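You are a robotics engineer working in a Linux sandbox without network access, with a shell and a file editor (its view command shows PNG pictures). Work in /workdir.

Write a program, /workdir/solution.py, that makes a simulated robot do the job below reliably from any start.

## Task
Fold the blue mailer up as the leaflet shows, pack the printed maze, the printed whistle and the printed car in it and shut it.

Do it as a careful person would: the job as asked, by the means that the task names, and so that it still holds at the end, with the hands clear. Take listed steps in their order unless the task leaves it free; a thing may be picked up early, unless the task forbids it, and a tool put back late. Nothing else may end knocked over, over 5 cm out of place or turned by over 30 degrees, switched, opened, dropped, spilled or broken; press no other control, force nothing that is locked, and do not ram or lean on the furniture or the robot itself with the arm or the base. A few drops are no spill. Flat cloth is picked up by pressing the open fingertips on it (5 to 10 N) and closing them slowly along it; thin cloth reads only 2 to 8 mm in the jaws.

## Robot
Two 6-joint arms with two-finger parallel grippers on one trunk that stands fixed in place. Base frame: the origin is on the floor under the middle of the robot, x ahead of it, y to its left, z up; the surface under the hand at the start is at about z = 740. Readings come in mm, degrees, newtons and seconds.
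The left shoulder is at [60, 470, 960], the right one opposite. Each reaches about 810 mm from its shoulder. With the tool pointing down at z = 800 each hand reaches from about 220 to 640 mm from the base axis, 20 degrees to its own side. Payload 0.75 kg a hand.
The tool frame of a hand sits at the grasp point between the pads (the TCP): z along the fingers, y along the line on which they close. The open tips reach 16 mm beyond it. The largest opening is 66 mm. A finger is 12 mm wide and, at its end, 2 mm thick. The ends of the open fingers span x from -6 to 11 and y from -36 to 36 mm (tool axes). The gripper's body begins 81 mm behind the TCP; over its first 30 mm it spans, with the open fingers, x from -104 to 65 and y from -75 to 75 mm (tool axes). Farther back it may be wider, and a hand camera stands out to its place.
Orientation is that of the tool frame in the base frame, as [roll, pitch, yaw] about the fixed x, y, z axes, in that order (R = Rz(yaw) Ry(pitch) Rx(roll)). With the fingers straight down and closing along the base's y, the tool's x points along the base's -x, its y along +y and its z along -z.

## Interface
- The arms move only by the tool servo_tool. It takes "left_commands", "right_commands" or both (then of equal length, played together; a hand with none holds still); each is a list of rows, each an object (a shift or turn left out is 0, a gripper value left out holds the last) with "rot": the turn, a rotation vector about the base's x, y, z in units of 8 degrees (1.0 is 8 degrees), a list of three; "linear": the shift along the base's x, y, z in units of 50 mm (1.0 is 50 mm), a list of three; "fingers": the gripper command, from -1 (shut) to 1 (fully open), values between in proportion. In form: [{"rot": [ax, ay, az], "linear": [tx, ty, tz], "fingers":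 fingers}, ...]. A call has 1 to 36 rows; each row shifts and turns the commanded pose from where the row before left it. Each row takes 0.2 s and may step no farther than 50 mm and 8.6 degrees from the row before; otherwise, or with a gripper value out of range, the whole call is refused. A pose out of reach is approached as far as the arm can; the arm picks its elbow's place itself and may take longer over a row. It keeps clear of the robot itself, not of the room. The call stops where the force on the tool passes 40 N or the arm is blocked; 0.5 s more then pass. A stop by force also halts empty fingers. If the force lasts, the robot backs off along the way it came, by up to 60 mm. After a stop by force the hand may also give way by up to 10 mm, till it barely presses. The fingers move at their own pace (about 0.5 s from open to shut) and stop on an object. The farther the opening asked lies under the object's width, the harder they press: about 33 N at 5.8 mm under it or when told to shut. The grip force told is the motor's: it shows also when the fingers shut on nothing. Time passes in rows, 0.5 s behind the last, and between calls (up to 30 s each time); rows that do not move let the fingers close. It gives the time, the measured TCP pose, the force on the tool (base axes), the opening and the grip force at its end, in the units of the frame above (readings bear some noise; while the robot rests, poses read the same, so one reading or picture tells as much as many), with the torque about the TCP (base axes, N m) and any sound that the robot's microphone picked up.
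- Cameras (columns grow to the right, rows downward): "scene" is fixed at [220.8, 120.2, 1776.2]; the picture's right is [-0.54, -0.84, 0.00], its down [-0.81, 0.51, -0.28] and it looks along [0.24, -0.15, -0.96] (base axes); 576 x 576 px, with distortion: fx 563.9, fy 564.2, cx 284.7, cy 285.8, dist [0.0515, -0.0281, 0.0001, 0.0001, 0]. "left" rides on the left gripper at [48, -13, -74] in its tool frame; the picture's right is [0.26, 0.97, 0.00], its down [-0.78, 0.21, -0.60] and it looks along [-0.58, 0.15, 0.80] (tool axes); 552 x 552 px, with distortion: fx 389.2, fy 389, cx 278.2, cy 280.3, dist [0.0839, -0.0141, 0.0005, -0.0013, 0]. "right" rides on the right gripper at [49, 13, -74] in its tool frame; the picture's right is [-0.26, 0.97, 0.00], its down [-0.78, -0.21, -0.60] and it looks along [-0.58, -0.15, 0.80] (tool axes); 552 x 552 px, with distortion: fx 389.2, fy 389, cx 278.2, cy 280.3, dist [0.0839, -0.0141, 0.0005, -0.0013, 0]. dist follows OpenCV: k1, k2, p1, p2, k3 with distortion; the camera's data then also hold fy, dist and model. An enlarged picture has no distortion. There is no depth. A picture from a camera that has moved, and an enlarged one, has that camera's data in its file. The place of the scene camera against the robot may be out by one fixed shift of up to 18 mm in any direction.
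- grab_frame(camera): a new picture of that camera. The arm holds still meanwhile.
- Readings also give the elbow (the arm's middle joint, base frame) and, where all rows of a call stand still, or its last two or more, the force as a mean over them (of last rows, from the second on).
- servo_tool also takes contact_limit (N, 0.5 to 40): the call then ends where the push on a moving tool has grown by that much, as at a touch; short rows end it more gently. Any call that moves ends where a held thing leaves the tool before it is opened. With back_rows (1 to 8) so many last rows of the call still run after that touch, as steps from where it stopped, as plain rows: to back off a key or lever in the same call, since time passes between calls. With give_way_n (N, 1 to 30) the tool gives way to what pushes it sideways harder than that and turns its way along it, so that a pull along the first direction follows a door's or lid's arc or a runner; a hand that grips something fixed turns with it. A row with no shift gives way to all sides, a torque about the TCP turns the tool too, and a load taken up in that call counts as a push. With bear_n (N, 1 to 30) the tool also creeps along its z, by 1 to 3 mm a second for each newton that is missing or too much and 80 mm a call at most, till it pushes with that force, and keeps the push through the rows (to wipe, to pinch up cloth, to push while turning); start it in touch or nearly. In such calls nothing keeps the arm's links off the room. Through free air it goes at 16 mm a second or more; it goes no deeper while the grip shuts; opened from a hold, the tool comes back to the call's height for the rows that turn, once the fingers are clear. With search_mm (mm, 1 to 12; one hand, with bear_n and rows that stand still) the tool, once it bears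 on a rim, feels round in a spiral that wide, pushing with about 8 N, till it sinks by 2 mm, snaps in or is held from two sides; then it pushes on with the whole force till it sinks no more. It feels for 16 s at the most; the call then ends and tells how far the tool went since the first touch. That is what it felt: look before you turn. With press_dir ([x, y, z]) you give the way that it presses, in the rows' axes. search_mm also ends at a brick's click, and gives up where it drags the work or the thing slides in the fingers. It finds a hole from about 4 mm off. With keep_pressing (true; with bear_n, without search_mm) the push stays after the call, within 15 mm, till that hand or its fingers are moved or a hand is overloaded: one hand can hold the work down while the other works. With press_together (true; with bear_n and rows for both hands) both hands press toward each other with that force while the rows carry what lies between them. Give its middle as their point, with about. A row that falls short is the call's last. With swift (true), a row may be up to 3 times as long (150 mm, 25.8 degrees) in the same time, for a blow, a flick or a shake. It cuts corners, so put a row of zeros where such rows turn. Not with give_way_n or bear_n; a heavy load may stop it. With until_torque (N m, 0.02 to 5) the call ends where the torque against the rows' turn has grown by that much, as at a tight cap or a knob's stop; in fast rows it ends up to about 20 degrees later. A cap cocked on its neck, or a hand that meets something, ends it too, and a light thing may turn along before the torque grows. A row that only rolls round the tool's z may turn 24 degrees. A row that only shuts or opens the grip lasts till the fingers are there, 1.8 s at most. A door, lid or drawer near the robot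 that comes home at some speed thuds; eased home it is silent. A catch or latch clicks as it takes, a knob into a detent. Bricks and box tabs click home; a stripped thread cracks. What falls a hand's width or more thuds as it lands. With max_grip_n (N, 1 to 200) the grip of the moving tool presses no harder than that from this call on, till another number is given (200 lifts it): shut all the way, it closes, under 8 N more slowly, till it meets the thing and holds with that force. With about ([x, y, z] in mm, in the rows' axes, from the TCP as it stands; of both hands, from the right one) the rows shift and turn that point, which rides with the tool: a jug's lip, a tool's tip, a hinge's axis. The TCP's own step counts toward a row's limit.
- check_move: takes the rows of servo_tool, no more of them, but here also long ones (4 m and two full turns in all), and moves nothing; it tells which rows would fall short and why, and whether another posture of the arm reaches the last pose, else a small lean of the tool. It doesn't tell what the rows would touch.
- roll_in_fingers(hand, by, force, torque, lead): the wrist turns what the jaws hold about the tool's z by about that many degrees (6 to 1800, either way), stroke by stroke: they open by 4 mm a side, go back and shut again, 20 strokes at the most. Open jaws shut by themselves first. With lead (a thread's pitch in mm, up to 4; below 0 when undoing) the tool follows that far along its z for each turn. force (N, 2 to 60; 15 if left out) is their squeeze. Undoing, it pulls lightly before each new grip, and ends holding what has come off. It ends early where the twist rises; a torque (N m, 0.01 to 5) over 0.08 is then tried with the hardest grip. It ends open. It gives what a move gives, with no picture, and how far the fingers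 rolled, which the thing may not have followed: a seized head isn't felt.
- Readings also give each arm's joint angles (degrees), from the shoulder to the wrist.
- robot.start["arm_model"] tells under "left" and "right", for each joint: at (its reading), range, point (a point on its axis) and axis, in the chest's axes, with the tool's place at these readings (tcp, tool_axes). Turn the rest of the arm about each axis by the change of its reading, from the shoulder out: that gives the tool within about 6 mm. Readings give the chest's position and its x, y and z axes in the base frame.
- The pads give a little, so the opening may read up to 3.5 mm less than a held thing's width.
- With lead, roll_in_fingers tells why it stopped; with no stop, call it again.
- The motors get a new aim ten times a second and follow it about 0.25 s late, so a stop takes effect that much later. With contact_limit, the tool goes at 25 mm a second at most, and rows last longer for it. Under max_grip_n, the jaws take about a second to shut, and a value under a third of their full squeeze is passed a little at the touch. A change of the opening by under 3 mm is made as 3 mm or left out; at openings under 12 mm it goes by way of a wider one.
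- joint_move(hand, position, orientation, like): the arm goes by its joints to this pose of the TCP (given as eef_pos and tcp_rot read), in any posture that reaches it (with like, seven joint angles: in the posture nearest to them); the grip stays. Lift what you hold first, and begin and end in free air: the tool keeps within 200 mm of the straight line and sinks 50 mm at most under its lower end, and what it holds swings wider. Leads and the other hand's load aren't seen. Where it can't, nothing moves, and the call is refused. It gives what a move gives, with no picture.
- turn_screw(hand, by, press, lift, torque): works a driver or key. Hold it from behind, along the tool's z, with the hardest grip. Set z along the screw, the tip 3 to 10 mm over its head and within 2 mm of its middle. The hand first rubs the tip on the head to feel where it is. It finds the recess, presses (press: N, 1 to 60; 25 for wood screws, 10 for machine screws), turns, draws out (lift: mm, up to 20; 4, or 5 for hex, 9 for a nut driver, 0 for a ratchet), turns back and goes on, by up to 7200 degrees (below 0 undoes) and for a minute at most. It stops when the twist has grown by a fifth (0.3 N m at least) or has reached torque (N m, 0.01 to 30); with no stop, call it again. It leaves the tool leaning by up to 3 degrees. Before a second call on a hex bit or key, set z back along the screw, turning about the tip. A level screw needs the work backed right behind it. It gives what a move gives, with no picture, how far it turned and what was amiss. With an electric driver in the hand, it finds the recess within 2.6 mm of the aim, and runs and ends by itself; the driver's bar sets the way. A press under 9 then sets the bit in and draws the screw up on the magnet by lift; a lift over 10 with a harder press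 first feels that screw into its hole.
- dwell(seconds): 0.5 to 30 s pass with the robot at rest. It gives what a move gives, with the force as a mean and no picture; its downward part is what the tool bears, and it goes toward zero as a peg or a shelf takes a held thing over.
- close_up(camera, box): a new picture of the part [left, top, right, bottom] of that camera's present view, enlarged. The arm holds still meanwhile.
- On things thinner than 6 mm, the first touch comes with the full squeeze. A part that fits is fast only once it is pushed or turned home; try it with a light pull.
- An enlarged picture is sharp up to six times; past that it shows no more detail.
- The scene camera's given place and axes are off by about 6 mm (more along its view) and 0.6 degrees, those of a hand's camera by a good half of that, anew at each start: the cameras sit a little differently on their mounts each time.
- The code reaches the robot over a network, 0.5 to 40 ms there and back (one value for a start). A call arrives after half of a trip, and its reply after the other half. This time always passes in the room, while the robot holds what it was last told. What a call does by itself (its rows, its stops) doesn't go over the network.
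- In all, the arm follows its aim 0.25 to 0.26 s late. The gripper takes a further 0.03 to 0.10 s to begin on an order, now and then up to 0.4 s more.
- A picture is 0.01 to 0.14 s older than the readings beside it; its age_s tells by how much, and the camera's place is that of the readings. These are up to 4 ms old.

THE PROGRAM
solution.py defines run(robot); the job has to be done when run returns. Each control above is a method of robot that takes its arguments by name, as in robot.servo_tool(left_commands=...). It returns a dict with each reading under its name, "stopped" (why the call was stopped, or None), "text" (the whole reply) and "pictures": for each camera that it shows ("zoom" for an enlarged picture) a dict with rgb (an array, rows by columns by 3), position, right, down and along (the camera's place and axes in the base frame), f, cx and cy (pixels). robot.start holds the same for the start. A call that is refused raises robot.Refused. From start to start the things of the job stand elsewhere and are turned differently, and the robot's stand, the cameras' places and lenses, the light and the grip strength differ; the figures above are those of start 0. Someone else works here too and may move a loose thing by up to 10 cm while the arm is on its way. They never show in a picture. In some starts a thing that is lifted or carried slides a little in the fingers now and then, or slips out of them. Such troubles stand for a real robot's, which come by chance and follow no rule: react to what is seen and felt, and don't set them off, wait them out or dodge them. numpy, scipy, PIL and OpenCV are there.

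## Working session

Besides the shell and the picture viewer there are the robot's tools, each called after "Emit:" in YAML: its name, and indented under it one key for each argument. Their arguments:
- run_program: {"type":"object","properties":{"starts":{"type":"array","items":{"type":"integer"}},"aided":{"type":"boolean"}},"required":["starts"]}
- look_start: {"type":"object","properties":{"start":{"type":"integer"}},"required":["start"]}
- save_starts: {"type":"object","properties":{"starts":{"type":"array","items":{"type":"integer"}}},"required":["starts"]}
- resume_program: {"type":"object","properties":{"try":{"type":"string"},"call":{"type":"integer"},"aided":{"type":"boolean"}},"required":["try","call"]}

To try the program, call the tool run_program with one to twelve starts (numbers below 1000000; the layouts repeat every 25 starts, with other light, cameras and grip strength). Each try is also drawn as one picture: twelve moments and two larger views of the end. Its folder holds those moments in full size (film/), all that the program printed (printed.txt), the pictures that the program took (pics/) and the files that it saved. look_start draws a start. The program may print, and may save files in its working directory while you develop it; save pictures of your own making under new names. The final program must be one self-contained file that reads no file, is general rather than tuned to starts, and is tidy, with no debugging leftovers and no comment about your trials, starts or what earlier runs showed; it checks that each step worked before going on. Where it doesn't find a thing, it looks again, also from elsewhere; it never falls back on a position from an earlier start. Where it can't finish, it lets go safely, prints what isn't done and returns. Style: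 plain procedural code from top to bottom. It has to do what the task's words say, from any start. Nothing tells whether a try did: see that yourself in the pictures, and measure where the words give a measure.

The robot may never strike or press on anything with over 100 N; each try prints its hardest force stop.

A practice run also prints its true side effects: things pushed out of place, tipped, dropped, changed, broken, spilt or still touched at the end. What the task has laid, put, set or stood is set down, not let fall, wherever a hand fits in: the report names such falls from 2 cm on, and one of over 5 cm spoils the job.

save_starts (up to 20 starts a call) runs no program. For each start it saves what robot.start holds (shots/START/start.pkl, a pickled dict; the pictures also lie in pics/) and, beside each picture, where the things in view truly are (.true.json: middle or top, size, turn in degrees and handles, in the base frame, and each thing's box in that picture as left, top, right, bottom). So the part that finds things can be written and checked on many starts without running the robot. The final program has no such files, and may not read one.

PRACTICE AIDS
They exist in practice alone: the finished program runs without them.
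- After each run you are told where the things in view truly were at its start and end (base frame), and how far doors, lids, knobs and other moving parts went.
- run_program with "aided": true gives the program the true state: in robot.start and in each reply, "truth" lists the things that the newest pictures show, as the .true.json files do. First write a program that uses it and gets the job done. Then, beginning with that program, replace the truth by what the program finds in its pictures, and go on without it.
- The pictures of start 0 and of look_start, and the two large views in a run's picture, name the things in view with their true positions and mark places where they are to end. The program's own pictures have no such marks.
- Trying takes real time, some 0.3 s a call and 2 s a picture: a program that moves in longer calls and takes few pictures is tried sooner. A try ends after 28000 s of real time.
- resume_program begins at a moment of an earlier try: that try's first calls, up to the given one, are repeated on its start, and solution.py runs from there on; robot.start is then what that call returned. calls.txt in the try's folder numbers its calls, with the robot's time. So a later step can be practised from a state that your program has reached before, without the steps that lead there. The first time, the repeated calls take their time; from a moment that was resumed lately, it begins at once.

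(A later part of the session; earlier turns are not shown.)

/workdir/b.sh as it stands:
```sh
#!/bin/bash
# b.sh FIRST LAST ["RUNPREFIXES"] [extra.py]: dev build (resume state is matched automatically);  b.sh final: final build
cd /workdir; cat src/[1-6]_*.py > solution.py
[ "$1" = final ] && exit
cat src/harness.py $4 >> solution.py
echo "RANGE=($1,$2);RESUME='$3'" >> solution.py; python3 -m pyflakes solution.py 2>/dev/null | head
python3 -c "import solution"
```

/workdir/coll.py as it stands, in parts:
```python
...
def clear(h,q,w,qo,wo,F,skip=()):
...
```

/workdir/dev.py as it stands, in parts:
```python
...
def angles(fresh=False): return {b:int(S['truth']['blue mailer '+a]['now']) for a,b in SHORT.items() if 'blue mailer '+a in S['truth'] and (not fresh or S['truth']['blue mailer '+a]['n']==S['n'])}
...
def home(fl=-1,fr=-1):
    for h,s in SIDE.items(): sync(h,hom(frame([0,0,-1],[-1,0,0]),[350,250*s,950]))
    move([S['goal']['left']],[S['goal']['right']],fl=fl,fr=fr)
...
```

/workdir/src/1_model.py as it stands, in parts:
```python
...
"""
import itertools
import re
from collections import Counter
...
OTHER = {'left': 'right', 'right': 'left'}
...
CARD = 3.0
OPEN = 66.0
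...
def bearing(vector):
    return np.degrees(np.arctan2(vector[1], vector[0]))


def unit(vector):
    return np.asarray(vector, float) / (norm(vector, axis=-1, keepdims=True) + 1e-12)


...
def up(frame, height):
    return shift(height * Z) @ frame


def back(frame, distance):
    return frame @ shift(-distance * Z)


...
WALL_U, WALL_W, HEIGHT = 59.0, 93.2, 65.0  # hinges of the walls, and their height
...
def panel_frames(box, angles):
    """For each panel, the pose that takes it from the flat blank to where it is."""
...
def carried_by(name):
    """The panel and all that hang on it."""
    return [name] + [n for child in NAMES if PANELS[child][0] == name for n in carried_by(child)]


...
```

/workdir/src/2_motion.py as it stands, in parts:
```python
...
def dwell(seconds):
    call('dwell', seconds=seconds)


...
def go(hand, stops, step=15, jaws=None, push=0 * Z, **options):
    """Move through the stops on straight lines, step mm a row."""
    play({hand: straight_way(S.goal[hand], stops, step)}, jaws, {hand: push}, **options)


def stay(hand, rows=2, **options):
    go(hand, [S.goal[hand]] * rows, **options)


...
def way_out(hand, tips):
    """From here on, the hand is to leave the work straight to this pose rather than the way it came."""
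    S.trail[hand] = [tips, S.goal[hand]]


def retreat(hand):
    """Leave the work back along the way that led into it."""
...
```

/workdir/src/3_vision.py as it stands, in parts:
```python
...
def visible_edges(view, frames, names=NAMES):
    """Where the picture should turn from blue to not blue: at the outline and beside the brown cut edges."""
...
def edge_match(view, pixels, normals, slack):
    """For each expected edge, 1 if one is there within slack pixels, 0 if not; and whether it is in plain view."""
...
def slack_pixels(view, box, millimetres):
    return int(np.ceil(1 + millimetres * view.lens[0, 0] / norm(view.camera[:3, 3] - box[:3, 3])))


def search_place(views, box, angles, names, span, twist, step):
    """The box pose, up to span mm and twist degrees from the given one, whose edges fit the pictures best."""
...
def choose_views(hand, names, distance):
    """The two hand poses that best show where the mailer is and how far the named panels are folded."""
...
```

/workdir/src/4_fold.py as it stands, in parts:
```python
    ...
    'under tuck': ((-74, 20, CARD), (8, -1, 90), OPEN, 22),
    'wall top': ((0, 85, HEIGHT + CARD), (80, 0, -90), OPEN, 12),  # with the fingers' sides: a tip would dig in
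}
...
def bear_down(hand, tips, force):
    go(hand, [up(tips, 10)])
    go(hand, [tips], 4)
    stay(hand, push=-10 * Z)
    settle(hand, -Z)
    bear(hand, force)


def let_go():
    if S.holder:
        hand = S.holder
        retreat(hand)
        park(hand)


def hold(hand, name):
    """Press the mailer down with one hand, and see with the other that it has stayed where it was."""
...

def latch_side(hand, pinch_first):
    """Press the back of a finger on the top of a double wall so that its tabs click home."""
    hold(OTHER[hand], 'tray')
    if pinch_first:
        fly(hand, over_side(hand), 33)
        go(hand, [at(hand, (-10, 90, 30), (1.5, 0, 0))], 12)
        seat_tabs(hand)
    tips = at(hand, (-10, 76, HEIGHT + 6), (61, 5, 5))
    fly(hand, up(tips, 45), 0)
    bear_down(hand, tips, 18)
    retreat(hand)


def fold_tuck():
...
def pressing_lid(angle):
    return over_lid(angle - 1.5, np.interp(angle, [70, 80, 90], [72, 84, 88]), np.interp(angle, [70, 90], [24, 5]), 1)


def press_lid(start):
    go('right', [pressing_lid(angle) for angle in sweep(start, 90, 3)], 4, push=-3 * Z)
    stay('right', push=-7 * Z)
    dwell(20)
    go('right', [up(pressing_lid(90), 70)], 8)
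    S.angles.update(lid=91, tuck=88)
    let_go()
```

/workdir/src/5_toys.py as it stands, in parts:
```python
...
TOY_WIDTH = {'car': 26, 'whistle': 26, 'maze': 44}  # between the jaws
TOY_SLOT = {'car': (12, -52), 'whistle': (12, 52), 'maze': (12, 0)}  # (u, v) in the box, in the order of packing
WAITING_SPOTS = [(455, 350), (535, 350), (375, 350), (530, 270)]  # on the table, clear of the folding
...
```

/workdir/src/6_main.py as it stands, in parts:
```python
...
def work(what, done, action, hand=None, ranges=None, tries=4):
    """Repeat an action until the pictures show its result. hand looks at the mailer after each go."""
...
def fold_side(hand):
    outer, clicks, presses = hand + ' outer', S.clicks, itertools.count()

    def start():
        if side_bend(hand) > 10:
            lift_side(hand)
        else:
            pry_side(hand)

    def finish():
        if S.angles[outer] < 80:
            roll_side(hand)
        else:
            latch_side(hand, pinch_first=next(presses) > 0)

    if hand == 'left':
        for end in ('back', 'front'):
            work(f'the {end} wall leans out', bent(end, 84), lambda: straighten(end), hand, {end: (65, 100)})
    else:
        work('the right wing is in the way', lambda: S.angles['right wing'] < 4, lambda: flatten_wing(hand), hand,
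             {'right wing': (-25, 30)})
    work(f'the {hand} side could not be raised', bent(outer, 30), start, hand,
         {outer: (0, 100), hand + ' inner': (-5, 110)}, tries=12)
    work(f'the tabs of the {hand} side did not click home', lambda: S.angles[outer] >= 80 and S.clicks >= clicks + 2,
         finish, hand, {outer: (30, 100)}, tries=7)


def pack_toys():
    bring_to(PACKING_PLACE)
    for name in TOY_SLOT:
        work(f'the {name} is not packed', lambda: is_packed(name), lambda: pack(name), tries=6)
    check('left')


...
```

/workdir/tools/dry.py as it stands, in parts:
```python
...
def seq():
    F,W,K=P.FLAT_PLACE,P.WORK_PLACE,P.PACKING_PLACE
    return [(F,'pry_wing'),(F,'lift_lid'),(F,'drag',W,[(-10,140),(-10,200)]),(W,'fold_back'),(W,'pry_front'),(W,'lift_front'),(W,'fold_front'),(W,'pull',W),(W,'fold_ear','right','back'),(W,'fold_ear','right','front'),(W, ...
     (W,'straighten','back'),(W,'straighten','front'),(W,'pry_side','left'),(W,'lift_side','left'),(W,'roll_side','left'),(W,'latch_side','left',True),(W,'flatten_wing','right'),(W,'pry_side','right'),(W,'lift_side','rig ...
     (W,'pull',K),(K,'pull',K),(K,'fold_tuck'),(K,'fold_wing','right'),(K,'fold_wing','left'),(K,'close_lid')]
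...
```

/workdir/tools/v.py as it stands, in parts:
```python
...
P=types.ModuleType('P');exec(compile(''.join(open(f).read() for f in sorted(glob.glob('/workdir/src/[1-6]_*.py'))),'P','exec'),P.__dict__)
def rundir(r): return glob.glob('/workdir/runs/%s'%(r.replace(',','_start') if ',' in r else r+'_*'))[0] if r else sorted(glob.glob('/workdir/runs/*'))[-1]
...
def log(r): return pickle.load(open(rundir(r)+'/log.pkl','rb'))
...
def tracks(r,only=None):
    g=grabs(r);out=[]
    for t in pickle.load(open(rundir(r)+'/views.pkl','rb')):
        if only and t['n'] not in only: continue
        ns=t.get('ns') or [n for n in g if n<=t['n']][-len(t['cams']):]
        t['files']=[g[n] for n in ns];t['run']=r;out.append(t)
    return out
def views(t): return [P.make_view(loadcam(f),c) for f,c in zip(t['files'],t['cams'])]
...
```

```bash
cd /workdir && cat tools/lg.py | head -20; python3 tools/lg.py 086,40 615 622 lid tuck wingL wingR topL back | cut -c1-220; python3 tools/v.py 086,40 630 654 666; sed -n '/^def make_view/,/^def track/p' src/3_vision.py | head -190
```

```text
"""lg.py RUN a b names...: truth angles, forces and tracking per call"""
from v import *
r,a,b=sys.argv[1],int(sys.argv[2]),int(sys.argv[3]);inv=np.linalg.inv
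for l in log(r):
    if a<=l['n']<=b and l['name']!='grab_frame':
        A={short(k):v for k,v in l['A'].items()};s='%d %s %s r%d'%(l['n'],l['by'][:11],''.join(h[0] for h in l['hands']),l['rows'])
        if l['B'] is not None: s+=' B%.0f,%.0f,%.1f'%(*l['B'][:2,3],P.bearing(l['B'][:2,0]))
        for h in (l['hands'] or []):
            if l['by']=='fly': continue
            T=inv(l['box'])@l['true'][h];G=inv(l['box'])@l['goal'][h];s+=' %s%s d%s F%s w%.0f'%(h[0],T[:3,3].round().astype(int),(T-G)[:3,3],np.round(l['read'][h+'_ft_force']).astype(int),l['read'][h+'_width'])
        print(s,*['%s=%.0f'%(k,A[k]) for k in sys.argv[4:]])
615 fly r r19 B392,-15,0.1 lid=-1 tuck=63 wingL=96 wingR=99 topL=87 back=89
616 close_lid r r4 B392,-15,-0.0 r[ 45   1 198] d[ 0.6 -1.2  0.9] F[-11 -12  -2] w44 lid=0 tuck=70 wingL=96 wingR=99 topL=87 back=89
617 close_lid r r36 B392,-15,-0.0 r[-25   3  94] d[ 1.6  2.2 10.6] F[-1  0 16] w45 lid=63 tuck=115 wingL=135 wingR=99 topL=91 back=89
618 press_lid r r10 B392,-15,-0.2 r[-29   2  94] d[20.1  3.5 27.7] F[1 2 3] w43 lid=67 tuck=108 wingL=124 wingR=99 topL=91 back=89
619 press_lid lr r5 B392,-15,-0.5 l[ 1 81 75] d[-0.8 -0.1 -1. ] F[-3  5 19] w66 r[-44  -1  79] d[ 6.   1.4 12.9] F[ -7 -11  15] w42 lid=80 tuck=98 wingL=119 wingR=99 topL=91 back=89
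620 press_lid r r2 B392,-15,-0.5 r[-44   0  79] d[ 6.   1.5 12.6] F[-1 -5 19] w43 lid=80 tuck=98 wingL=119 wingR=99 topL=91 back=89
621 press_lid  r0 B392,-15,-0.5 lid=80 tuck=98 wingL=120 wingR=99 topL=91 back=89
622 press_lid r r9 B392,-15,-0.5 r[-47  -2 139] d[ 2.7 -0.4  2.4] F[ 0 -1 -5] w42 lid=80 tuck=98 wingL=121 wingR=99 topL=91 back=91
def make_view(picture, camera):
    """A picture with its camera's pose, its tone (0 on wood, 1 on blue card) and a mask of the grey robot."""
    rgb = cv2.GaussianBlur(picture['rgb'].astype(np.float32), (0, 0), 0.7)
    blueness = (rgb[..., 2] - rgb[..., 0]) / (rgb[..., 2] + rgb[..., 0] + 12)
    card = np.median(np.r_[blueness[blueness > 0.15], [0.35] * 500])
    wood = np.median(np.r_[blueness[(blueness < -0.18) & (rgb[..., 0] > 90)], [-0.33] * 500])
    tone = np.clip((blueness - wood) / (card - wood), 0, 1)
    grey = ((tone > 0.17) & (tone < 0.62)).astype(np.uint8)
    robot = cv2.dilate(cv2.morphologyEx(grey, cv2.MORPH_OPEN, np.ones((9, 9))), np.ones((7, 7)))
    lens = np.array([[picture['f'], 0, picture['cx']], [0, picture.get('fy', picture['f']), picture['cy']], [0, 0, 1]])
    return SimpleNamespace(rgb=rgb, tone=tone, robot=robot, camera=camera, lens=lens,
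                           dist=np.array(picture.get('dist', np.zeros(5)), float))


def hand_view(hand):
    picture = call('grab_frame', camera=hand)['pictures'][hand]
    q = inverse(hand, read_pose(hand))
    view = make_view(picture, forward(hand, q + S.offsets[hand] - S.slack[hand] * S.drift[hand]) @ S.mount[hand])
    view.q, view.drift = q, S.drift[hand]
    return view


def scene_view():
    picture = call('grab_frame', camera='scene')['pictures']['scene']
    return make_view(picture, camera_pose(picture))


def project(view, points, camera=None):
    camera = view.camera if camera is None else camera
    local = (points - camera[:3, 3]) @ camera[:3, :3]
    xy = local[..., :2] / np.maximum(local[..., 2:], 1)
    square = np.minimum((xy ** 2).sum(-1, keepdims=True), 2)
    xy = xy * (1 + view.dist[0] * square + view.dist[1] * square ** 2) + (
        2 * xy * (xy @ view.dist[[3, 2]])[..., None] + square * view.dist[[3, 2]])
    return xy * view.lens.diagonal()[:2] + view.lens[:2, 2]


def sample(image, pixels, outside=0):
    return map_coordinates(image, [pixels[..., 1], pixels[..., 0]], order=1, cval=outside)


def distance_to_card(eye, points, frames):
    """How far from the eye the rays through the points first meet card."""
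    origin = np.einsum('kj,kji->ki', eye - frames[:, :3, 3], frames[:, :3, :3])[:, None]
    rays = unit(points - eye) @ frames[:, :3, :3]
    length = -origin[..., 2] / (rays[..., 2] + 1e-9)
    met = (panel_at(origin + length[..., None] * rays) == np.arange(len(frames))[:, None]) & (length > 0)
    return np.where(met, length, np.inf).min(0, initial=np.inf)


def visible_edges(view, frames, names=NAMES):
    """Where the picture should turn from blue to not blue: at the outline and beside the brown cut edges."""
    chosen = np.isin(EDGE_PANEL, [NAMES.index(name) for name in names])
    owner, eye = EDGE_PANEL[chosen], view.camera[:3, 3]
    middle = place_points(frames, owner, EDGE_POINT[chosen])
    outward = place_points(frames, owner, EDGE_NORMAL[chosen], True)
    to_eye, face = unit(eye - middle), frames[owner, :3, 2]
    side = np.sign((face * to_eye).sum(1))[:, None]
    across = np.cross(np.cross(face, outward), to_eye)
    weight, facing = norm(across, axis=1), (outward * to_eye).sum(1)
    across = unit(across) * np.sign((across * (outward * abs((face * to_eye).sum(1))[:, None]
                                               - side * face * facing[:, None])).sum(1))[:, None]
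    near, far = middle + side * face * CARD / 2, middle - side * face * CARD / 2
    stripe = EDGE_CUT[chosen] & (facing > 0.35 * weight)
    inside = distance_to_card(eye, near - 2.5 * across, frames)
    beyond = distance_to_card(eye, np.where(facing[:, None] > 0, far, near) + 3 * across, frames)
    reach = norm(eye - middle, axis=1)
    seen = (inside > reach - 4) & ((middle - eye) @ view.camera[:3, 2] > 40) & (weight > 0.3)
    use = np.r_[seen & np.isfinite(inside) & (stripe | np.isinf(beyond)),
                seen & stripe & np.isfinite(beyond) & (beyond > reach + 4)]
    points, across = np.r_[near, far][use], np.r_[across, -across][use]
    pixels = project(view, points)
    along = project(view, points + np.cross(across, unit(eye - points))) - pixels
    normals = unit(along[:, ::-1] * [1, -1])
    normals *= np.sign(((project(view, points + across) - pixels) * normals).sum(1))[:, None]
    local = np.r_[EDGE_POINT[chosen] + side * Z * CARD / 2, EDGE_POINT[chosen] - side * Z * CARD / 2][use]
    return SimpleNamespace(owner=np.r_[owner, owner][use], local=local, points=points, pixels=pixels,
                           normals=normals, weight=np.r_[weight, weight][use])


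def edge_match(view, pixels, normals, slack):
    """For each expected edge, 1 if one is there within slack pixels, 0 if not; and whether it is in plain view."""
    blurred = view.__dict__.setdefault('blurred', {})
    if slack not in blurred:
        disc = cv2.getStructuringElement(cv2.MORPH_ELLIPSE, (2 * slack - 1, 2 * slack - 1))
        blue = np.clip((view.tone - 0.5) / 0.3, 0, 1)
        blurred[slack] = [cv2.GaussianBlur(image, (0, 0), slack / 3) for image in (blue, 1 - cv2.erode(blue, disc))]
    blue, not_blue = blurred[slack]
    in_view = sample(view.robot, pixels, 1) == 0
    return sample(blue, pixels - slack * normals) * sample(not_blue, pixels) * in_view, in_view


def edge_score(view, edges, slack, pixels=None):
    match, in_view = edge_match(view, edges.pixels if pixels is None else pixels, edges.normals, slack)
    return (match - 0.25 * in_view) @ edges.weight


def slack_pixels(view, box, millimetres):
    return int(np.ceil(1 + millimetres * view.lens[0, 0] / norm(view.camera[:3, 3] - box[:3, 3])))


def search_place(views, box, angles, names, span, twist, step):
    """The box pose, up to span mm and twist degrees from the given one, whose edges fit the pictures best."""
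    shifts = np.mgrid[-span:span + 1:step, -span:span + 1:step, 0:1].reshape(3, -1).T
    yaws = np.arange(-twist, twist + 0.1, step / 3)
    scores = np.zeros((len(yaws), len(shifts)))
    for view in views:
        edges = visible_edges(view, panel_frames(box, angles), names)
        every = slice(None, None, 1 + len(edges.points) * scores.size // 4000000)
        edges = SimpleNamespace(**{key: value[every] for key, value in vars(edges).items()})
        for row, yaw in zip(scores, yaws):
            points = (edges.points - box[:3, 3]) @ turn(yaw * Z).T + box[:3, 3]
            row += edge_score(view, edges, slack_pixels(view, box, 0.8 * step), project(view, points + shifts[:, None]))
    row, column = np.unravel_index(scores.argmax(), scores.shape)
    return shift(shifts[column]) @ box @ flat_pose(0, 0, yaws[row], 0)


def search_angle(views, box, angles, name, low, high):
    """The fold angle between low and high whose edges fit the pictures best."""
    values = np.arange(low, high + 0.1, 1.5 if name in ('back', 'lid') else 2.5)
    scores = [sum(edge_score(view, visible_edges(view, frames), slack_pixels(view, box, 2.5)) for view in views)
              for frames in (panel_frames(box, {**angles, name: value}) for value in values)]
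    return values[np.argmax(scores - 0.02 * abs(values - angles[name]))]


def locate_edges(image, pixels, normals, reach):
    """The steepest fall of the image along each normal: where it is and how steep."""
    steps = np.arange(-reach - 1, reach + 1.01, 0.25)
    profile = sample(image, pixels[:, None] + steps[:, None] * normals[:, None], np.nan)
    fall = np.nan_to_num(profile[:, :-8] - profile[:, 8:])
    best = (fall * (1 - 0.3 * (steps[4:-4] / reach) ** 2)).argmax(1)
    inner = (best > 0) & (best < fall.shape[1] - 1)
    return pixels + steps[best + 4, None] * normals, fall[np.arange(len(best)), best] * inner


def measured_edges(view, frames, reach):
    """The expected edges that the picture shows, with the pixels at which it shows them."""
    edges = visible_edges(view, frames)
    edges.pixels, fall = locate_edges(view.tone, edges.pixels, edges.normals, reach)
    good = (fall > 0.22) & (sample(view.robot, edges.pixels, 1) == 0) & (
        sample(view.tone, edges.pixels - 2 * edges.normals) > 0.7)
    return SimpleNamespace(**{key: value[good] for key, value in vars(edges).items()})


def edge_errors(view, edges, points, camera=None):
    return ((project(view, points, camera) - edges.pixels) * edges.normals).sum(1) * edges.weight


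def refine(views, box, angles):
    """Fit the box pose and all fold angles to the edges; each camera may be a little out of place."""
    first = np.array([angles[name] for name in NAMES[1:]])
    spread = np.r_[4, 4, 1.5, np.where(abs(first) < 4, 1.0, 3.0), [0.3] * 3 * len(views)]

    def state(x):
        return box @ flat_pose(*x[:3], 0), dict(zip(NAMES[1:], first + x[3:len(NAMES) + 2]))

    def errors(x):
        frames = panel_frames(*state(x))
        return np.concatenate([edge_errors(view, edges, place_points(frames, edges.owner, edges.local) + misplaced)
                               for view, edges, misplaced in zip(views, found, x[len(NAMES) + 2:].reshape(-1, 3))])

    x = np.zeros(len(spread))
    for reach in (8, 5, 3):
        found = [measured_edges(view, panel_frames(*state(x)), reach) for view in views]
        x = least_squares(lambda x: np.r_[soften(errors(x), reach / 4) / 2, x / spread], x, max_nfev=8).x
    return state(x)


def soften(errors, scale):
    """Errors whose squares grow only slowly beyond scale, so that stray edges count little."""
    return np.sign(errors) * scale * np.sqrt(np.log1p((errors / scale) ** 2))


def fit_quality(views, box, angles, names=NAMES):
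    """The share of the expected edges that the pictures show, and how many were expected."""
    shown = expected = 0
    for view in views:
        edges = visible_edges(view, panel_frames(box, angles), names)
        match, in_view = edge_match(view, edges.pixels, edges.normals, slack_pixels(view, box, 2))
        shown, expected = shown + (match > 0.3).sum(), expected + in_view.sum()
    return shown / (expected + 5), expected


def track(views, ranges):
```

View /workdir/view/a.png

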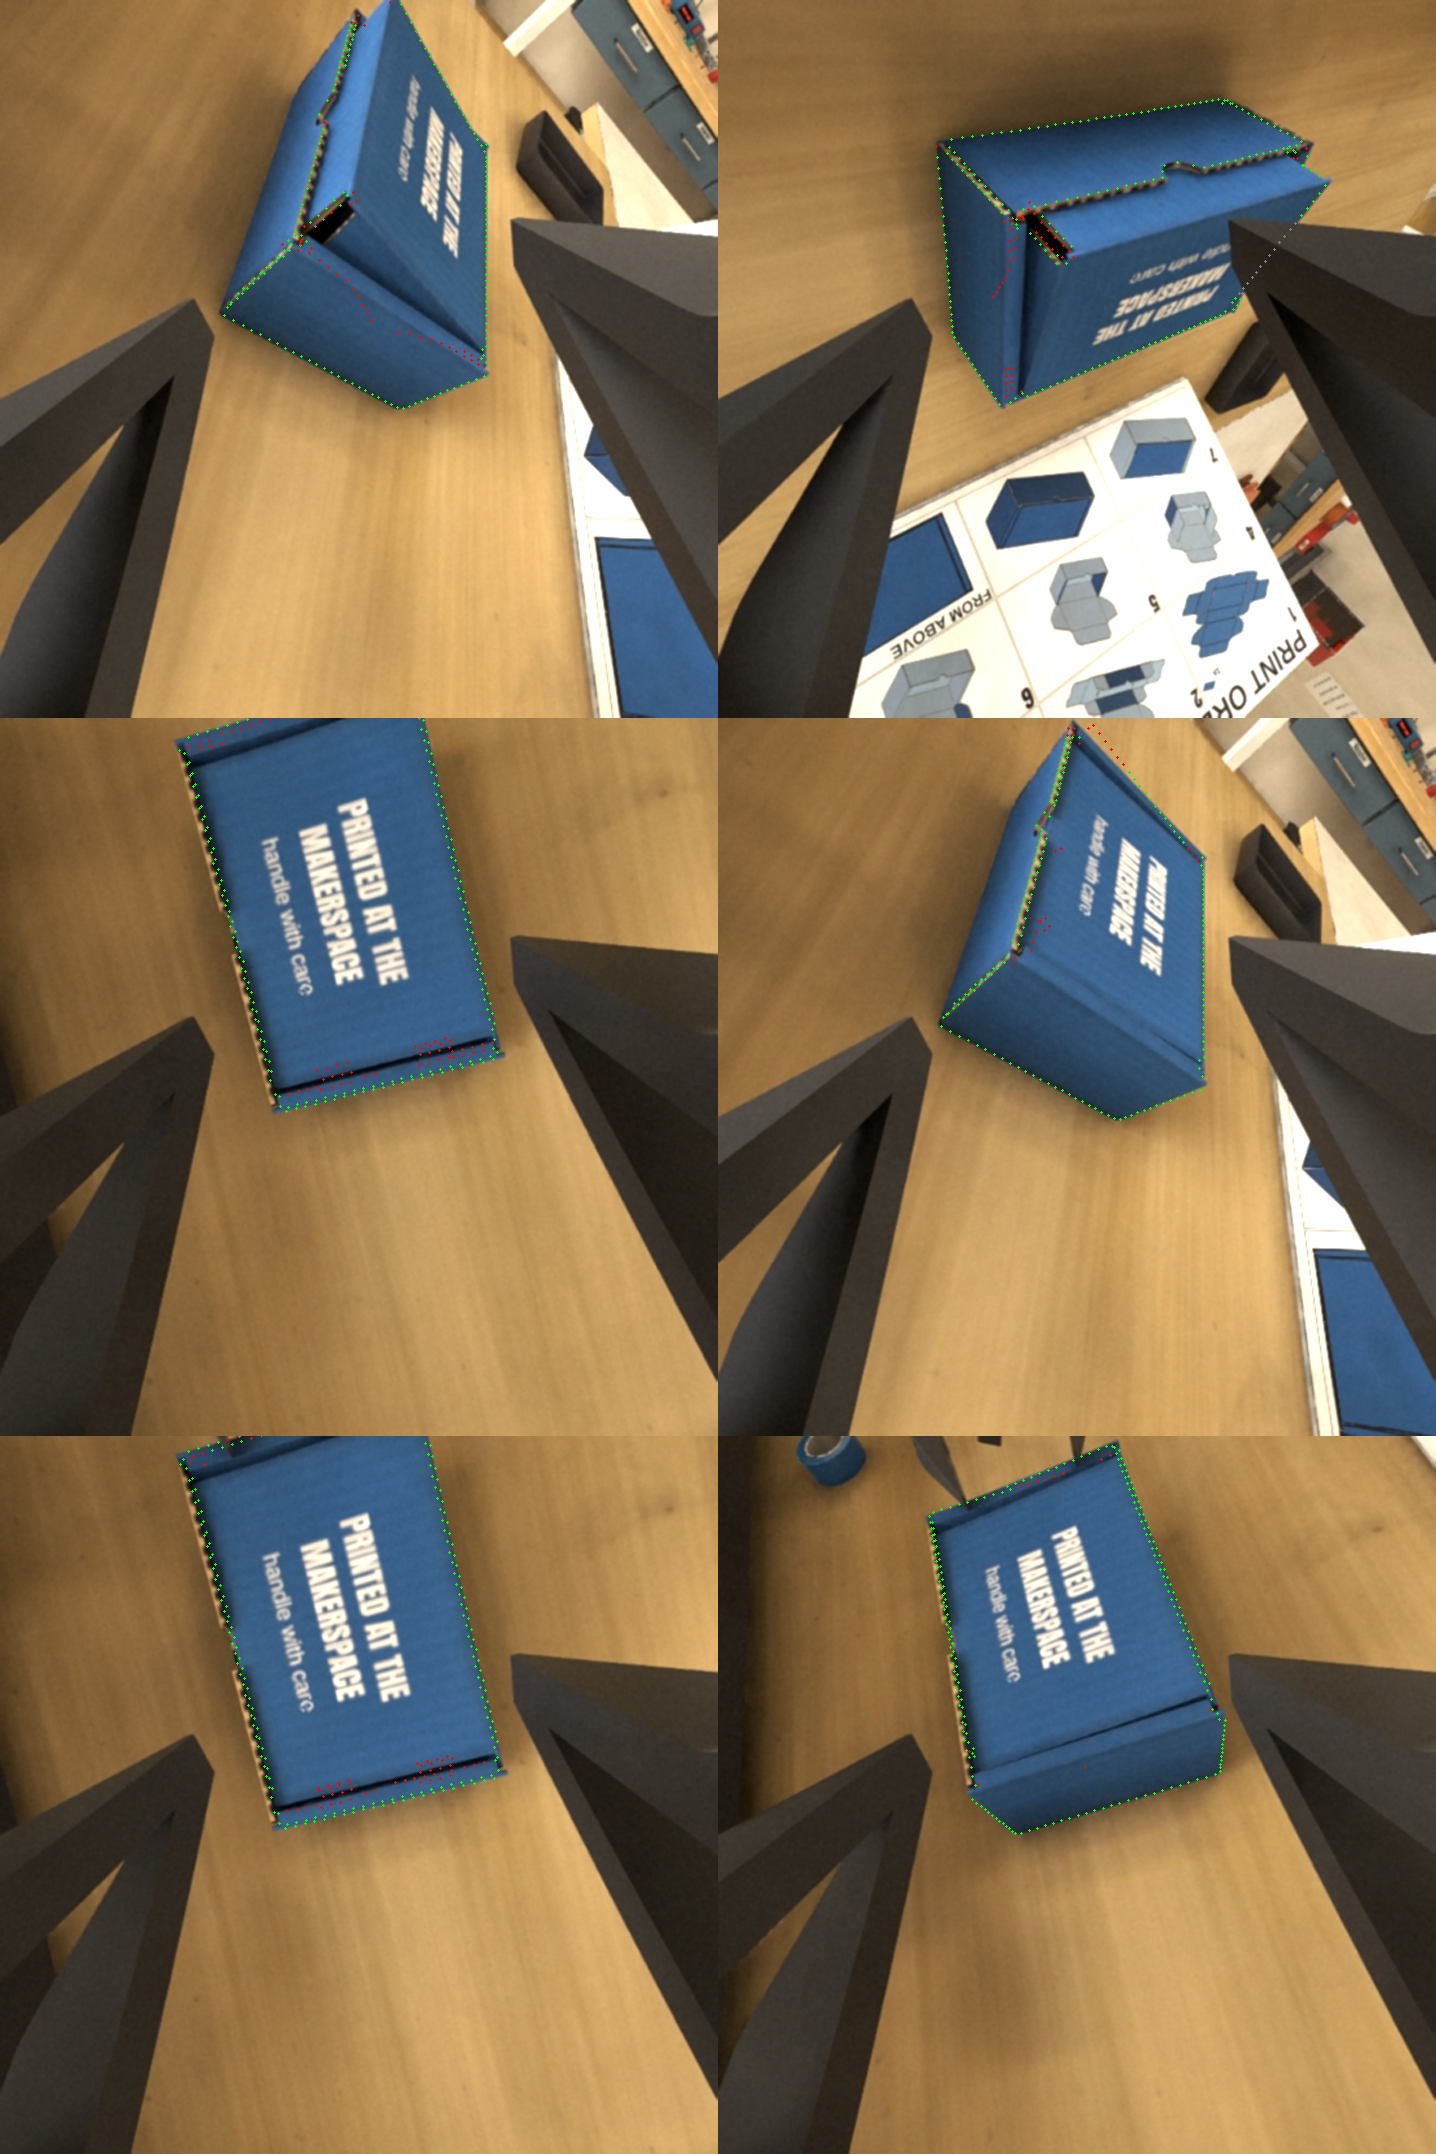

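```bash
cd /workdir && cat tools/v.py && cat > /tmp/t.py <<'E'
import sys,pickle,glob;sys.path.insert(0,'/workdir')
import numpy as np
np.set_printoptions(precision=1,suppress=True,linewidth=200)
from numpy.linalg import inv
for d in sorted(glob.glob('/workdir/runs/%s*'%sys.argv[1])):
    L=pickle.load(open(d+'/log.pkl','rb'))
    k=[i for i,l in enumerate(L) if l['by']=='close_lid'][0]
    b=[l for l in L[:k] if l['by']=='bear'][-1];B=b['B']
    seq=[l for l in L[k:] if l['by'] in('close_lid','press_lid')][:6]
    print(d[-7:],'goal',(inv(B)@b['goal']['left'])[:3,3],'tip',(inv(B)@b['true']['left'])[:3,3],'end',(inv(seq[-1]['B'])@seq[-1]['true']['left'])[:3,3],'wingL',[round(l['A']['left wing']) for l in seq[:4]],'lid',[round(l['A']['lid']) for l in seq[1:]],'topL',round(seq[0]['A']['left top']),round(seq[-1]['A']['left top']),round(L[-1]['A']['left top']),'held %.1f'%(seq[3]['true']['right'][2,3]-seq[3]['goal']['right'][2,3]))
E
cp /tmp/t.py tools/lid.py; python3 tools/lid.py 086
```

```text
"""shared dev helpers: load final sources as module P, reload tracker inputs of a run"""
import sys,glob,pickle,json,types,numpy as np,cv2
sys.path.insert(0,'/workdir');sys.path.insert(0,'/workdir/tools')
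np.set_printoptions(precision=1,suppress=True,linewidth=200)
P=types.ModuleType('P');exec(compile(''.join(open(f).read() for f in sorted(glob.glob('/workdir/src/[1-6]_*.py'))),'P','exec'),P.__dict__)
def rundir(r): return glob.glob('/workdir/runs/%s'%(r.replace(',','_start') if ',' in r else r+'_*'))[0] if r else sorted(glob.glob('/workdir/runs/*'))[-1]
def loadcam(f):
    cam={k:(np.array(v) if isinstance(v,list) else v) for k,v in json.load(open(f[:-3]+'json')).items()};cam['rgb']=cv2.imread(f)[...,::-1].copy();return cam
def log(r): return pickle.load(open(rundir(r)+'/log.pkl','rb'))
def grabs(r):
    d=rundir(r);G=[l['n'] for l in log(r) if l['name'] in('grab_frame','close_up')]
    F=sorted((f for f in glob.glob(d+'/pics/*.png')),key=lambda f:int(f.split('/')[-1].split('_')[0]))
    F=F[len(F)-len(G):];return dict(zip(G,F))
def tracks(r,only=None):
    g=grabs(r);out=[]
    for t in pickle.load(open(rundir(r)+'/views.pkl','rb')):
        if only and t['n'] not in only: continue
        ns=t.get('ns') or [n for n in g if n<=t['n']][-len(t['cams']):]
        t['files']=[g[n] for n in ns];t['run']=r;out.append(t)
    return out
def views(t): return [P.make_view(loadcam(f),c) for f,c in zip(t['files'],t['cams'])]
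def short(n):
    p=n.split()
    if p[0] not in P.SIDE: return n
    return {'front ear':'earF','back ear':'earB'}.get(' '.join(p[1:]),p[1])+p[0][0].upper()
def overlay(v,box,ang,scale=1.5,img=None,col=(0,255,0)):
    if img is None: img=cv2.resize(np.clip(v.rgb[...,::-1]*1.2,0,255).astype(np.uint8),None,fx=scale,fy=scale,interpolation=cv2.INTER_CUBIC)
    e=P.visible_edges(v,P.panel_frames(box,ang));m,iv=P.edge_match(v,e.pixels,e.normals,P.slack_pixels(v,box,2))
    for p,a,b in zip(e.pixels,m,iv):
        if np.all(abs(p)<3000): cv2.circle(img,tuple(np.round((p+.5)*scale-.5).astype(int).tolist()),1,col if a>.3 else (0,0,255) if b else (128,128,128),-1)
    return img
if __name__=='__main__':
    r=sys.argv[1];rows=[]
    for t in tracks(r,[int(a) for a in sys.argv[2:]]):
        rows.append(np.hstack([overlay(v,*t['after'],scale=1.3) for v in views(t)[-2:]]))
    cv2.imwrite('/workdir/view/a.png',np.vstack(rows))
start25 goal [ 6.7 81.3 78.3] tip [ 8.9 81.1 78.2] end [ 8.6 81.3 78.2] wingL [96, 96, 96, 96] lid [71, 90, 91, 91, 91] topL 90 91 91 held -2.8
start26 goal [ 2.3 81.3 78.9] tip [ 2.1 80.5 78.8] end [ 1.9 81.4 79. ] wingL [95, 96, 107, 106] lid [72, 80, 83, 91, 91] topL 90 90 90 held 7.9
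start27 goal [ 0.1 81.3 77. ] tip [ 3.7 82.2 76.5] end [ 3.3 82.3 76.3] wingL [96, 95, 95, 95] lid [70, 89, 91, 91, 91] topL 92 92 92 held -3.9
start29 goal [-1.  90.7 77.2] tip [-0.4 88.9 77. ] end [ 0.2 88.6 77. ] wingL [96, 96, 96, 96] lid [71, 75, 89, 91, 91] topL 90 90 90 held -0.3
start31 goal [ 1.3 87.8 77. ] tip [ 1.4 89.2 76.5] end [ 0.6 88.2 76.4] wingL [95, 95, 95, 95] lid [72, 91, 91, 91, 91] topL 94 95 95 held -3.8
start32 goal [-3.  85.  75.9] tip [ 1.1 86.3 75.9] end [ 0.2 85.8 76. ] wingL [96, 95, 95, 95] lid [73, 89, 91, 91, 91] topL 94 95 94 held -4.8
start33 goal [ 9.4 85.8 76.5] tip [13.4 87.2 76. ] end [13.5 87.1 75.9] wingL [97, 94, 94, 94] lid [71, 90, 91, 91, 91] topL 88 89 88 held -4.2
start34 goal [ 4.9 83.9 75.5] tip [ 8.5 83.8 75.5] end [ 8.4 83.8 75.4] wingL [97, 97, 97, 98] lid [70, 77, 89, 91, 91] topL 89 89 89 held -0.4
start35 goal [-2.5 87.1 77.9] tip [ 4.5 91.7 76.8] end [ 3.2 91.8 77. ] wingL [98, 98, 98, 98] lid [72, 91, 91, 91, 91] topL 81 81 81 held -4.0
start37 goal [ 4.5 92.4 76.2] tip [ 4.  93.7 75.6] end [ 4.2 94.2 75.6] wingL [94, 94, 94, 94] lid [72, 91, 91, 91, 91] topL 86 86 86 held -3.5
start38 goal [ 4.1 82.9 75.5] tip [ 4.8 82.1 75.5] end [ 4.8 82.2 75.4] wingL [96, 95, 95, 95] lid [69, 89, 91, 91, 91] topL 90 90 90 held -3.2
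start40 goal [ 3.2 84.  75.8] tip [ 1.6 81.9 75.1] end [ 1.9 83.9 74.6] wingL [96, 135, 124, 119] lid [63, 67, 80, 80, 80] topL 87 91 92 held 12.9
```

```bash
cd /workdir && cat > /tmp/t.py <<'E'
import sys;sys.path.insert(0,'/workdir/tools')
from v import *
def curve(t,pen):
    V=views(t);box,ang=t['before'];ang=dict(ang)
    steady=[n for n in P.NAMES if n not in P.carried_by('lid')]
    box=P.search_place(V,box,ang,steady,12,4,3);out=[]
    vals=np.arange(72,96,3)
    for a in vals:
        s=0
        for v in V:
            e=P.visible_edges(v,P.panel_frames(box,{**ang,'lid':a}));m,iv=P.edge_match(v,e.pixels,e.normals,P.slack_pixels(v,box,2.5))
            s+=(m-pen*iv)@e.weight
        out.append(s)
    out=np.array(out);el=[np.degrees(np.arcsin(P.unit(v.camera[:3,3]-box[:3,3]-65*P.Z)[2])) for v in V]
    return (out-out.max()).round().astype(int),np.round(el)
for r in ['086,%d'%s for s in (25,26,27,29,31,32,33,34,35,37,38,40)]:
    for t in tracks(r):
        if 'lid' in t['ranges']: print(r,t['n'],'true %.0f got %.0f'%(t['A']['lid'],t['after'][1]['lid']),*curve(t,.25),curve(t,.6)[0])
E
python3 /tmp/t.py
```

```text
086,25 609 true 91 got 98 [-66 -44 -39 -36 -34 -21  -4   0] [28. 33.] [-51 -45 -43 -35 -32 -18  -2   0]
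086,26 665 true 91 got 98 [-61 -31 -23 -18 -15  -5  -7   0] [28. 32.] [-44 -28 -25 -17 -11   0  -3   0]
086,27 620 true 91 got 98 [-58 -38 -36 -31 -26 -20 -21   0] [28. 33.] [-45 -34 -36 -28 -22 -19 -13   0]
086,29 664 true 91 got 98 [-61 -37 -35 -30 -28 -19 -15   0] [27. 33.] [-49 -34 -36 -29 -25 -19 -10   0]
086,31 628 true 91 got 98 [-47 -26 -21 -16 -11  -2 -10   0] [27. 32.] [-36 -22 -22 -16  -9  -2  -6   0]
086,32 650 true 91 got 99 [-65 -37 -33 -29 -25 -16 -20   0] [27. 32.] [-48 -34 -33 -26 -21 -17 -13   0]
086,33 636 true 91 got 98 [-88 -57 -43 -35 -30 -22  -6   0] [27. 32.] [-70 -52 -45 -37 -30 -20  -7   0]
086,34 624 true 91 got 97 [-67 -40 -32 -28 -25 -16 -11   0] [27. 33.] [-51 -38 -33 -27 -23 -12  -8   0]
086,35 643 true 91 got 97 [-60 -46 -44 -36 -33 -18  -3   0] [27. 33.] [-49 -46 -46 -36 -37 -22   0  -2]
086,37 631 true 91 got 99 [-60 -36 -33 -29 -26 -23 -12   0] [28. 32.] [-48 -36 -35 -27 -23 -25  -7   0]
086,38 626 true 91 got 98 [-59 -30 -27 -22 -19  -6  -7   0] [27. 33.] [-43 -29 -27 -20 -14  -1  -4   0]
086,40 630 true 77 got 76 [-57 -28   0  -4 -19 -29 -28 -11] [28. 33.] [-37 -21  -1   0 -12 -19 -12  -6]
086,40 654 true 92 got 84 [-53 -48 -20 -13   0 -12 -28 -28] [71. 28.] [-25 -36 -22 -15   0 -10 -28 -23]
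086,40 678 true 92 got 98 [-50 -30 -23 -21 -18 -11 -30   0] [28. 32.] [-38 -29 -22 -15 -17  -8 -12   0]
```

```bash
cd /workdir && cat > /tmp/t.py <<'E'
import sys;sys.path.insert(0,'/workdir/tools')
from v import *
import copy
S=P.S
for r in ['086,%d'%s for s in (25,26,27,29,31,32,33,34,35,37,38,40)]:
    sn=pickle.load(open(rundir(r)+'/snaps.pkl','rb'))[13][1];vars(S).clear();vars(S).update(sn);o=[]
    for lid in (78,83,91):
        S.angles.update(lid=lid,tuck=88)
        T=P.choose_views('right',['lid','tuck'],300)
        o.append([np.round([np.degrees(np.arcsin(P.unit(c)[2])),P.bearing(c)]).astype(int).tolist() for c in [(t@S.mount['right'])[:3,3]-S.box[:3,3]-65*P.Z for t in T]])
    print(r,*o)
E
python3 /tmp/t.py
```

```text
086,25 [[40, -135], [59, -132]] [[53, -176], [32, -131]] [[32, -131], [27, -116]]
086,26 [[40, -134], [59, -132]] [[53, -176], [39, -135]] [[32, -131], [27, -115]]
086,27 [[54, -176], [40, -135]] [[53, -176], [32, -131]] [[32, -131], [27, -115]]
086,29 [[54, -176], [33, -131]] [[53, -176], [33, -131]] [[33, -131], [27, -115]]
086,31 [[54, -176], [40, -135]] [[53, -176], [39, -135]] [[32, -132], [27, -116]]
086,32 [[54, -176], [40, -134]] [[53, -176], [32, -131]] [[32, -131], [27, -115]]
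086,33 [[33, -131], [60, -131]] [[40, -134], [59, -132]] [[33, -131], [27, -115]]
086,34 [[53, -176], [32, -131]] [[53, -176], [32, -131]] [[32, -131], [27, -115]]
086,35 [[41, -134], [60, -132]] [[40, -134], [59, -132]] [[33, -131], [27, -115]]
086,37 [[54, -176], [40, -135]] [[53, -176], [39, -135]] [[32, -131], [27, -115]]
086,38 [[40, -135], [59, -132]] [[32, -131], [58, -132]] [[32, -131], [28, -115]]
086,40 [[40, -135], [59, -133]] [[32, -132], [58, -133]] [[32, -132], [28, -115]]
```

```bash
cd /workdir && cat > /tmp/t.py <<'E'
import sys,pickle,glob;sys.path.insert(0,'/workdir')
for d in sorted(glob.glob('/workdir/runs/086*')+glob.glob('/workdir/runs/082*')):
    L=pickle.load(open(d+'/log.pkl','rb'));by={l['n']:l for l in L}
    for x in open(d+'/out.txt'):
        w=x.split()
        if len(w)>2 and w[1] in('latch_side',):
            n=int(w[0]);print(d[-11:],n,w[2],[(by[k]['by'][:6],round(by[k]['A'][w[2]+' top'])) for k in range(n,n+12)],'end',round(L[-1]['A'][w[2]+' top']))
d='/workdir/runs/086_start25'
L=pickle.load(open(d+'/log.pkl','rb'))
print([(l['n'],l['by'][:6],round(l['A']['right top']),round(l['A']['right inner'])) for l in L if l['by'] in('pinch_side','seat_tabs','bear') and l['A']['right top']>50][:14])
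E
python3 /tmp/t.py; grep -n "heard" runs/086_start25/out.txt
```

```text
082_start14 411 left [('hand_v', 78), ('fly', 78), ('bear_d', 78), ('bear_d', 80), ('bear_d', 80), ('bear', 81), ('bear', 86), ('retrea', 87), ('fly', 87), ('hand_v', 87), ('fly', 87), ('hand_v', 87)] end 87
082_start17 515 left [('hand_v', 79), ('fly', 79), ('bear_d', 79), ('bear_d', 79), ('bear_d', 81), ('bear', 90), ('bear', 92), ('retrea', 92), ('fly', 92), ('hand_v', 92), ('fly', 92), ('hand_v', 92)] end 91
082_start19 445 left [('hand_v', 77), ('fly', 77), ('bear_d', 77), ('bear_d', 77), ('bear_d', 82), ('bear', 83), ('bear', 87), ('retrea', 88), ('fly', 88), ('hand_v', 88), ('fly', 88), ('hand_v', 88)] end 89
082_start20 412 left [('hand_v', 77), ('fly', 78), ('bear_d', 78), ('bear_d', 78), ('bear_d', 81), ('bear', 82), ('bear', 86), ('retrea', 87), ('fly', 87), ('hand_v', 87), ('fly', 87), ('hand_v', 87)] end 87
082_start20 522 right [('hand_v', 79), ('fly', 79), ('bear_d', 79), ('bear_d', 81), ('bear_d', 83), ('bear', 88), ('bear', 93), ('retrea', 92), ('fly', 92), ('hand_v', 92), ('fly', 92), ('hand_v', 92)] end 92
/082_start5 430 left [('hand_v', 77), ('fly', 77), ('bear_d', 77), ('bear_d', 77), ('bear_d', 81), ('bear', 85), ('bear', 88), ('retrea', 88), ('fly', 88), ('hand_v', 88), ('fly', 88), ('hand_v', 88)] end 89
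086_start26 424 left [('hand_v', 79), ('fly', 79), ('bear_d', 79), ('bear_d', 80), ('bear_d', 81), ('bear', 83), ('bear', 90), ('retrea', 91), ('fly', 91), ('hand_v', 91), ('fly', 91), ('hand_v', 91)] end 90
086_start32 408 left [('hand_v', 78), ('fly', 78), ('bear_d', 78), ('bear_d', 78), ('bear_d', 82), ('bear', 88), ('bear', 93), ('retrea', 92), ('fly', 92), ('hand_v', 92), ('fly', 92), ('hand_v', 92)] end 94
[(434, 'pinch_', 99, 57), (435, 'pinch_', 98, 62), (436, 'pinch_', 73, 108), (437, 'pinch_', 72, 108), (438, 'seat_t', 72, 108), (439, 'seat_t', 73, 107), (440, 'bear', 74, 106), (441, 'bear', 78, 102), (442, 'seat_t', 79, 101), (443, 'seat_t', 79, 101), (444, 'bear', 80, 101), (445, 'bear', 81, 99), (446, 'seat_t', 81, 99), (447, 'seat_t', 81, 98)]
59:    369 heard click, click
71:    445 heard click, click
```

```bash
cd /workdir && python3 - <<'E'
import sys;sys.path.insert(0,'/workdir/tools');from sub import *
sub('4',"((0, 85, HEIGHT + CARD), (80, 0, -90), OPEN, 12)","((0, 86.5, HEIGHT + CARD), (80, 0, -90), OPEN, 12)")
sub('4','''def latch_side(hand, pinch_first):
    """Press the back of a finger on the top of a double wall so that its tabs click home."""
    hold(OTHER[hand], 'tray')
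    if pinch_first:
''','''def latch_side(hand):
    """Press the back of a finger on the top of a double wall so that its tabs go right home."""
    hold(OTHER[hand], 'tray')
    if S.goes[hand, 'latch']:  # pressing alone has not done it
''')
sub('4','''    bear_down(hand, tips, 18)
    retreat(hand)
''','''    bear_down(hand, tips, 18)
    S.goes[hand, 'latch'] += 1
    retreat(hand)
''')
sub('4','''    stay('right', push=-7 * Z)
    dwell(20)
    go('right', [up(pressing_lid(90), 70)], 8)
    S.angles.update(lid=91, tuck=88)
    let_go()
''','''    stay('right', push=-7 * Z)
    S.angles.update(lid=91, tuck=88)
    way_out('left', up(back(S.goal['left'], 40), 50))
    let_go()  # those fingertips may be in a wing's way
    dwell(20)
    go('right', [up(pressing_lid(90), 70)], 8)
''')
sub('6',"outer, clicks, presses = hand + ' outer', S.clicks, itertools.count()","outer, clicks = hand + ' outer', S.clicks")
sub('6',"latch_side(hand, pinch_first=next(presses) > 0)\n","""latch_side(hand)

    def latched():
        return S.angles[outer] >= 80 and S.clicks >= clicks + 2 and S.goes[hand, 'latch'] > 0
""")
cut('6',"    work(f'the tabs of the {hand} side did not","def pack_toys","""    work(f'the tabs of the {hand} side did not click home', latched, finish, hand, {outer: (30, 100)}, tries=7)


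""")
sub('1',"import itertools\n","")
sub('5',"TOY_SLOT = {'car': (12, -52), 'whistle': (12, 52), 'maze': (12, 0)}","TOY_SLOT = {'maze': (12, 0), 'whistle': (12, 53), 'car': (12, -53)}")
E
sed -i "s/(W,'latch_side','left',True)/(W,'latch_side','left'),(W,'latch_side','left')/; s/(W,'latch_side','right',True)/(W,'latch_side','right'),(W,'latch_side','right')/" tools/dry.py
./b.sh 0 13; python3 tools/dry.py 077,12 "[(0,0,0),(12,0,3),(-12,0,-3),(0,12,-3),(0,-12,3)]" close_lid latch_side; sed -n '/^def fold_side/,/^def pack_toys/p' src/6_main.py; sed -n '/^def over_lid/,$p' src/4_fold.py
```

```text
def fold_side(hand):
    outer, clicks = hand + ' outer', S.clicks

    def start():
        if side_bend(hand) > 10:
            lift_side(hand)
        else:
            pry_side(hand)

    def finish():
        if S.angles[outer] < 80:
            roll_side(hand)
        else:
            latch_side(hand)

    def latched():
        return S.angles[outer] >= 80 and S.clicks >= clicks + 2 and S.goes[hand, 'latch'] > 0

    if hand == 'left':
        for end in ('back', 'front'):
            work(f'the {end} wall leans out', bent(end, 84), lambda: straighten(end), hand, {end: (65, 100)})
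    else:
        work('the right wing is in the way', lambda: S.angles['right wing'] < 4, lambda: flatten_wing(hand), hand,
             {'right wing': (-25, 30)})
    work(f'the {hand} side could not be raised', bent(outer, 30), start, hand,
         {outer: (0, 100), hand + ' inner': (-5, 110)}, tries=12)
    work(f'the tabs of the {hand} side did not click home', latched, finish, hand, {outer: (30, 100)}, tries=7)


def pack_toys():
def over_lid(angle, radius, near, finger):
    """The right hand with its near or far finger at an angle and radius from the lid's hinge."""
    hinge = apply(panel_frame('back'), LID_U * U)
    tips = at('right', hinge + radius * np.array([-sin(angle), 0, cos(angle)]), (15, near, 96))
    return finger_at(tips, in_base('right', finger * U), LID_JAWS)


def close_lid():
    """Take the corner of lid and tuck between the fingers, which keeps the tuck bent, and swing it into the box."""
    hold('left', 'wall top')

    def guiding(angle):
        return over_lid(angle, 107, np.interp(angle, [21, 87], [0, 25]), -1)

    start = S.angles['back'] + S.angles['lid'] - 67
    fly('right', shift(in_base('right', (0, 18, 65))) @ guiding(start), LID_JAWS)
    go('right', [up(guiding(start), 30)], 12)
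    go('right', [guiding(start)] + [guiding(angle) for angle in sweep(start, 86, 4.5)], 5,
       push=in_base('right', (1, 0, -3)))
    press_lid(71)


def reseat_lid():
    hold('left', 'wall top')
    start = min(S.angles['back'] + S.angles['lid'] - 94, 84)
    fly('right', up(pressing_lid(start), 45), LID_JAWS)
    go('right', [pressing_lid(start)], 8)
    press_lid(start)


def pressing_lid(angle):
    return over_lid(angle - 1.5, np.interp(angle, [70, 80, 90], [72, 84, 88]), np.interp(angle, [70, 90], [24, 5]), 1)


def press_lid(start):
    go('right', [pressing_lid(angle) for angle in sweep(start, 90, 3)], 4, push=-3 * Z)
    stay('right', push=-7 * Z)
    S.angles.update(lid=91, tuck=88)
    way_out('left', up(back(S.goal['left'], 40), 50))
    let_go()  # those fingertips may be in a wing's way
    dwell(20)
    go('right', [up(pressing_lid(90), 70)], 8)
```

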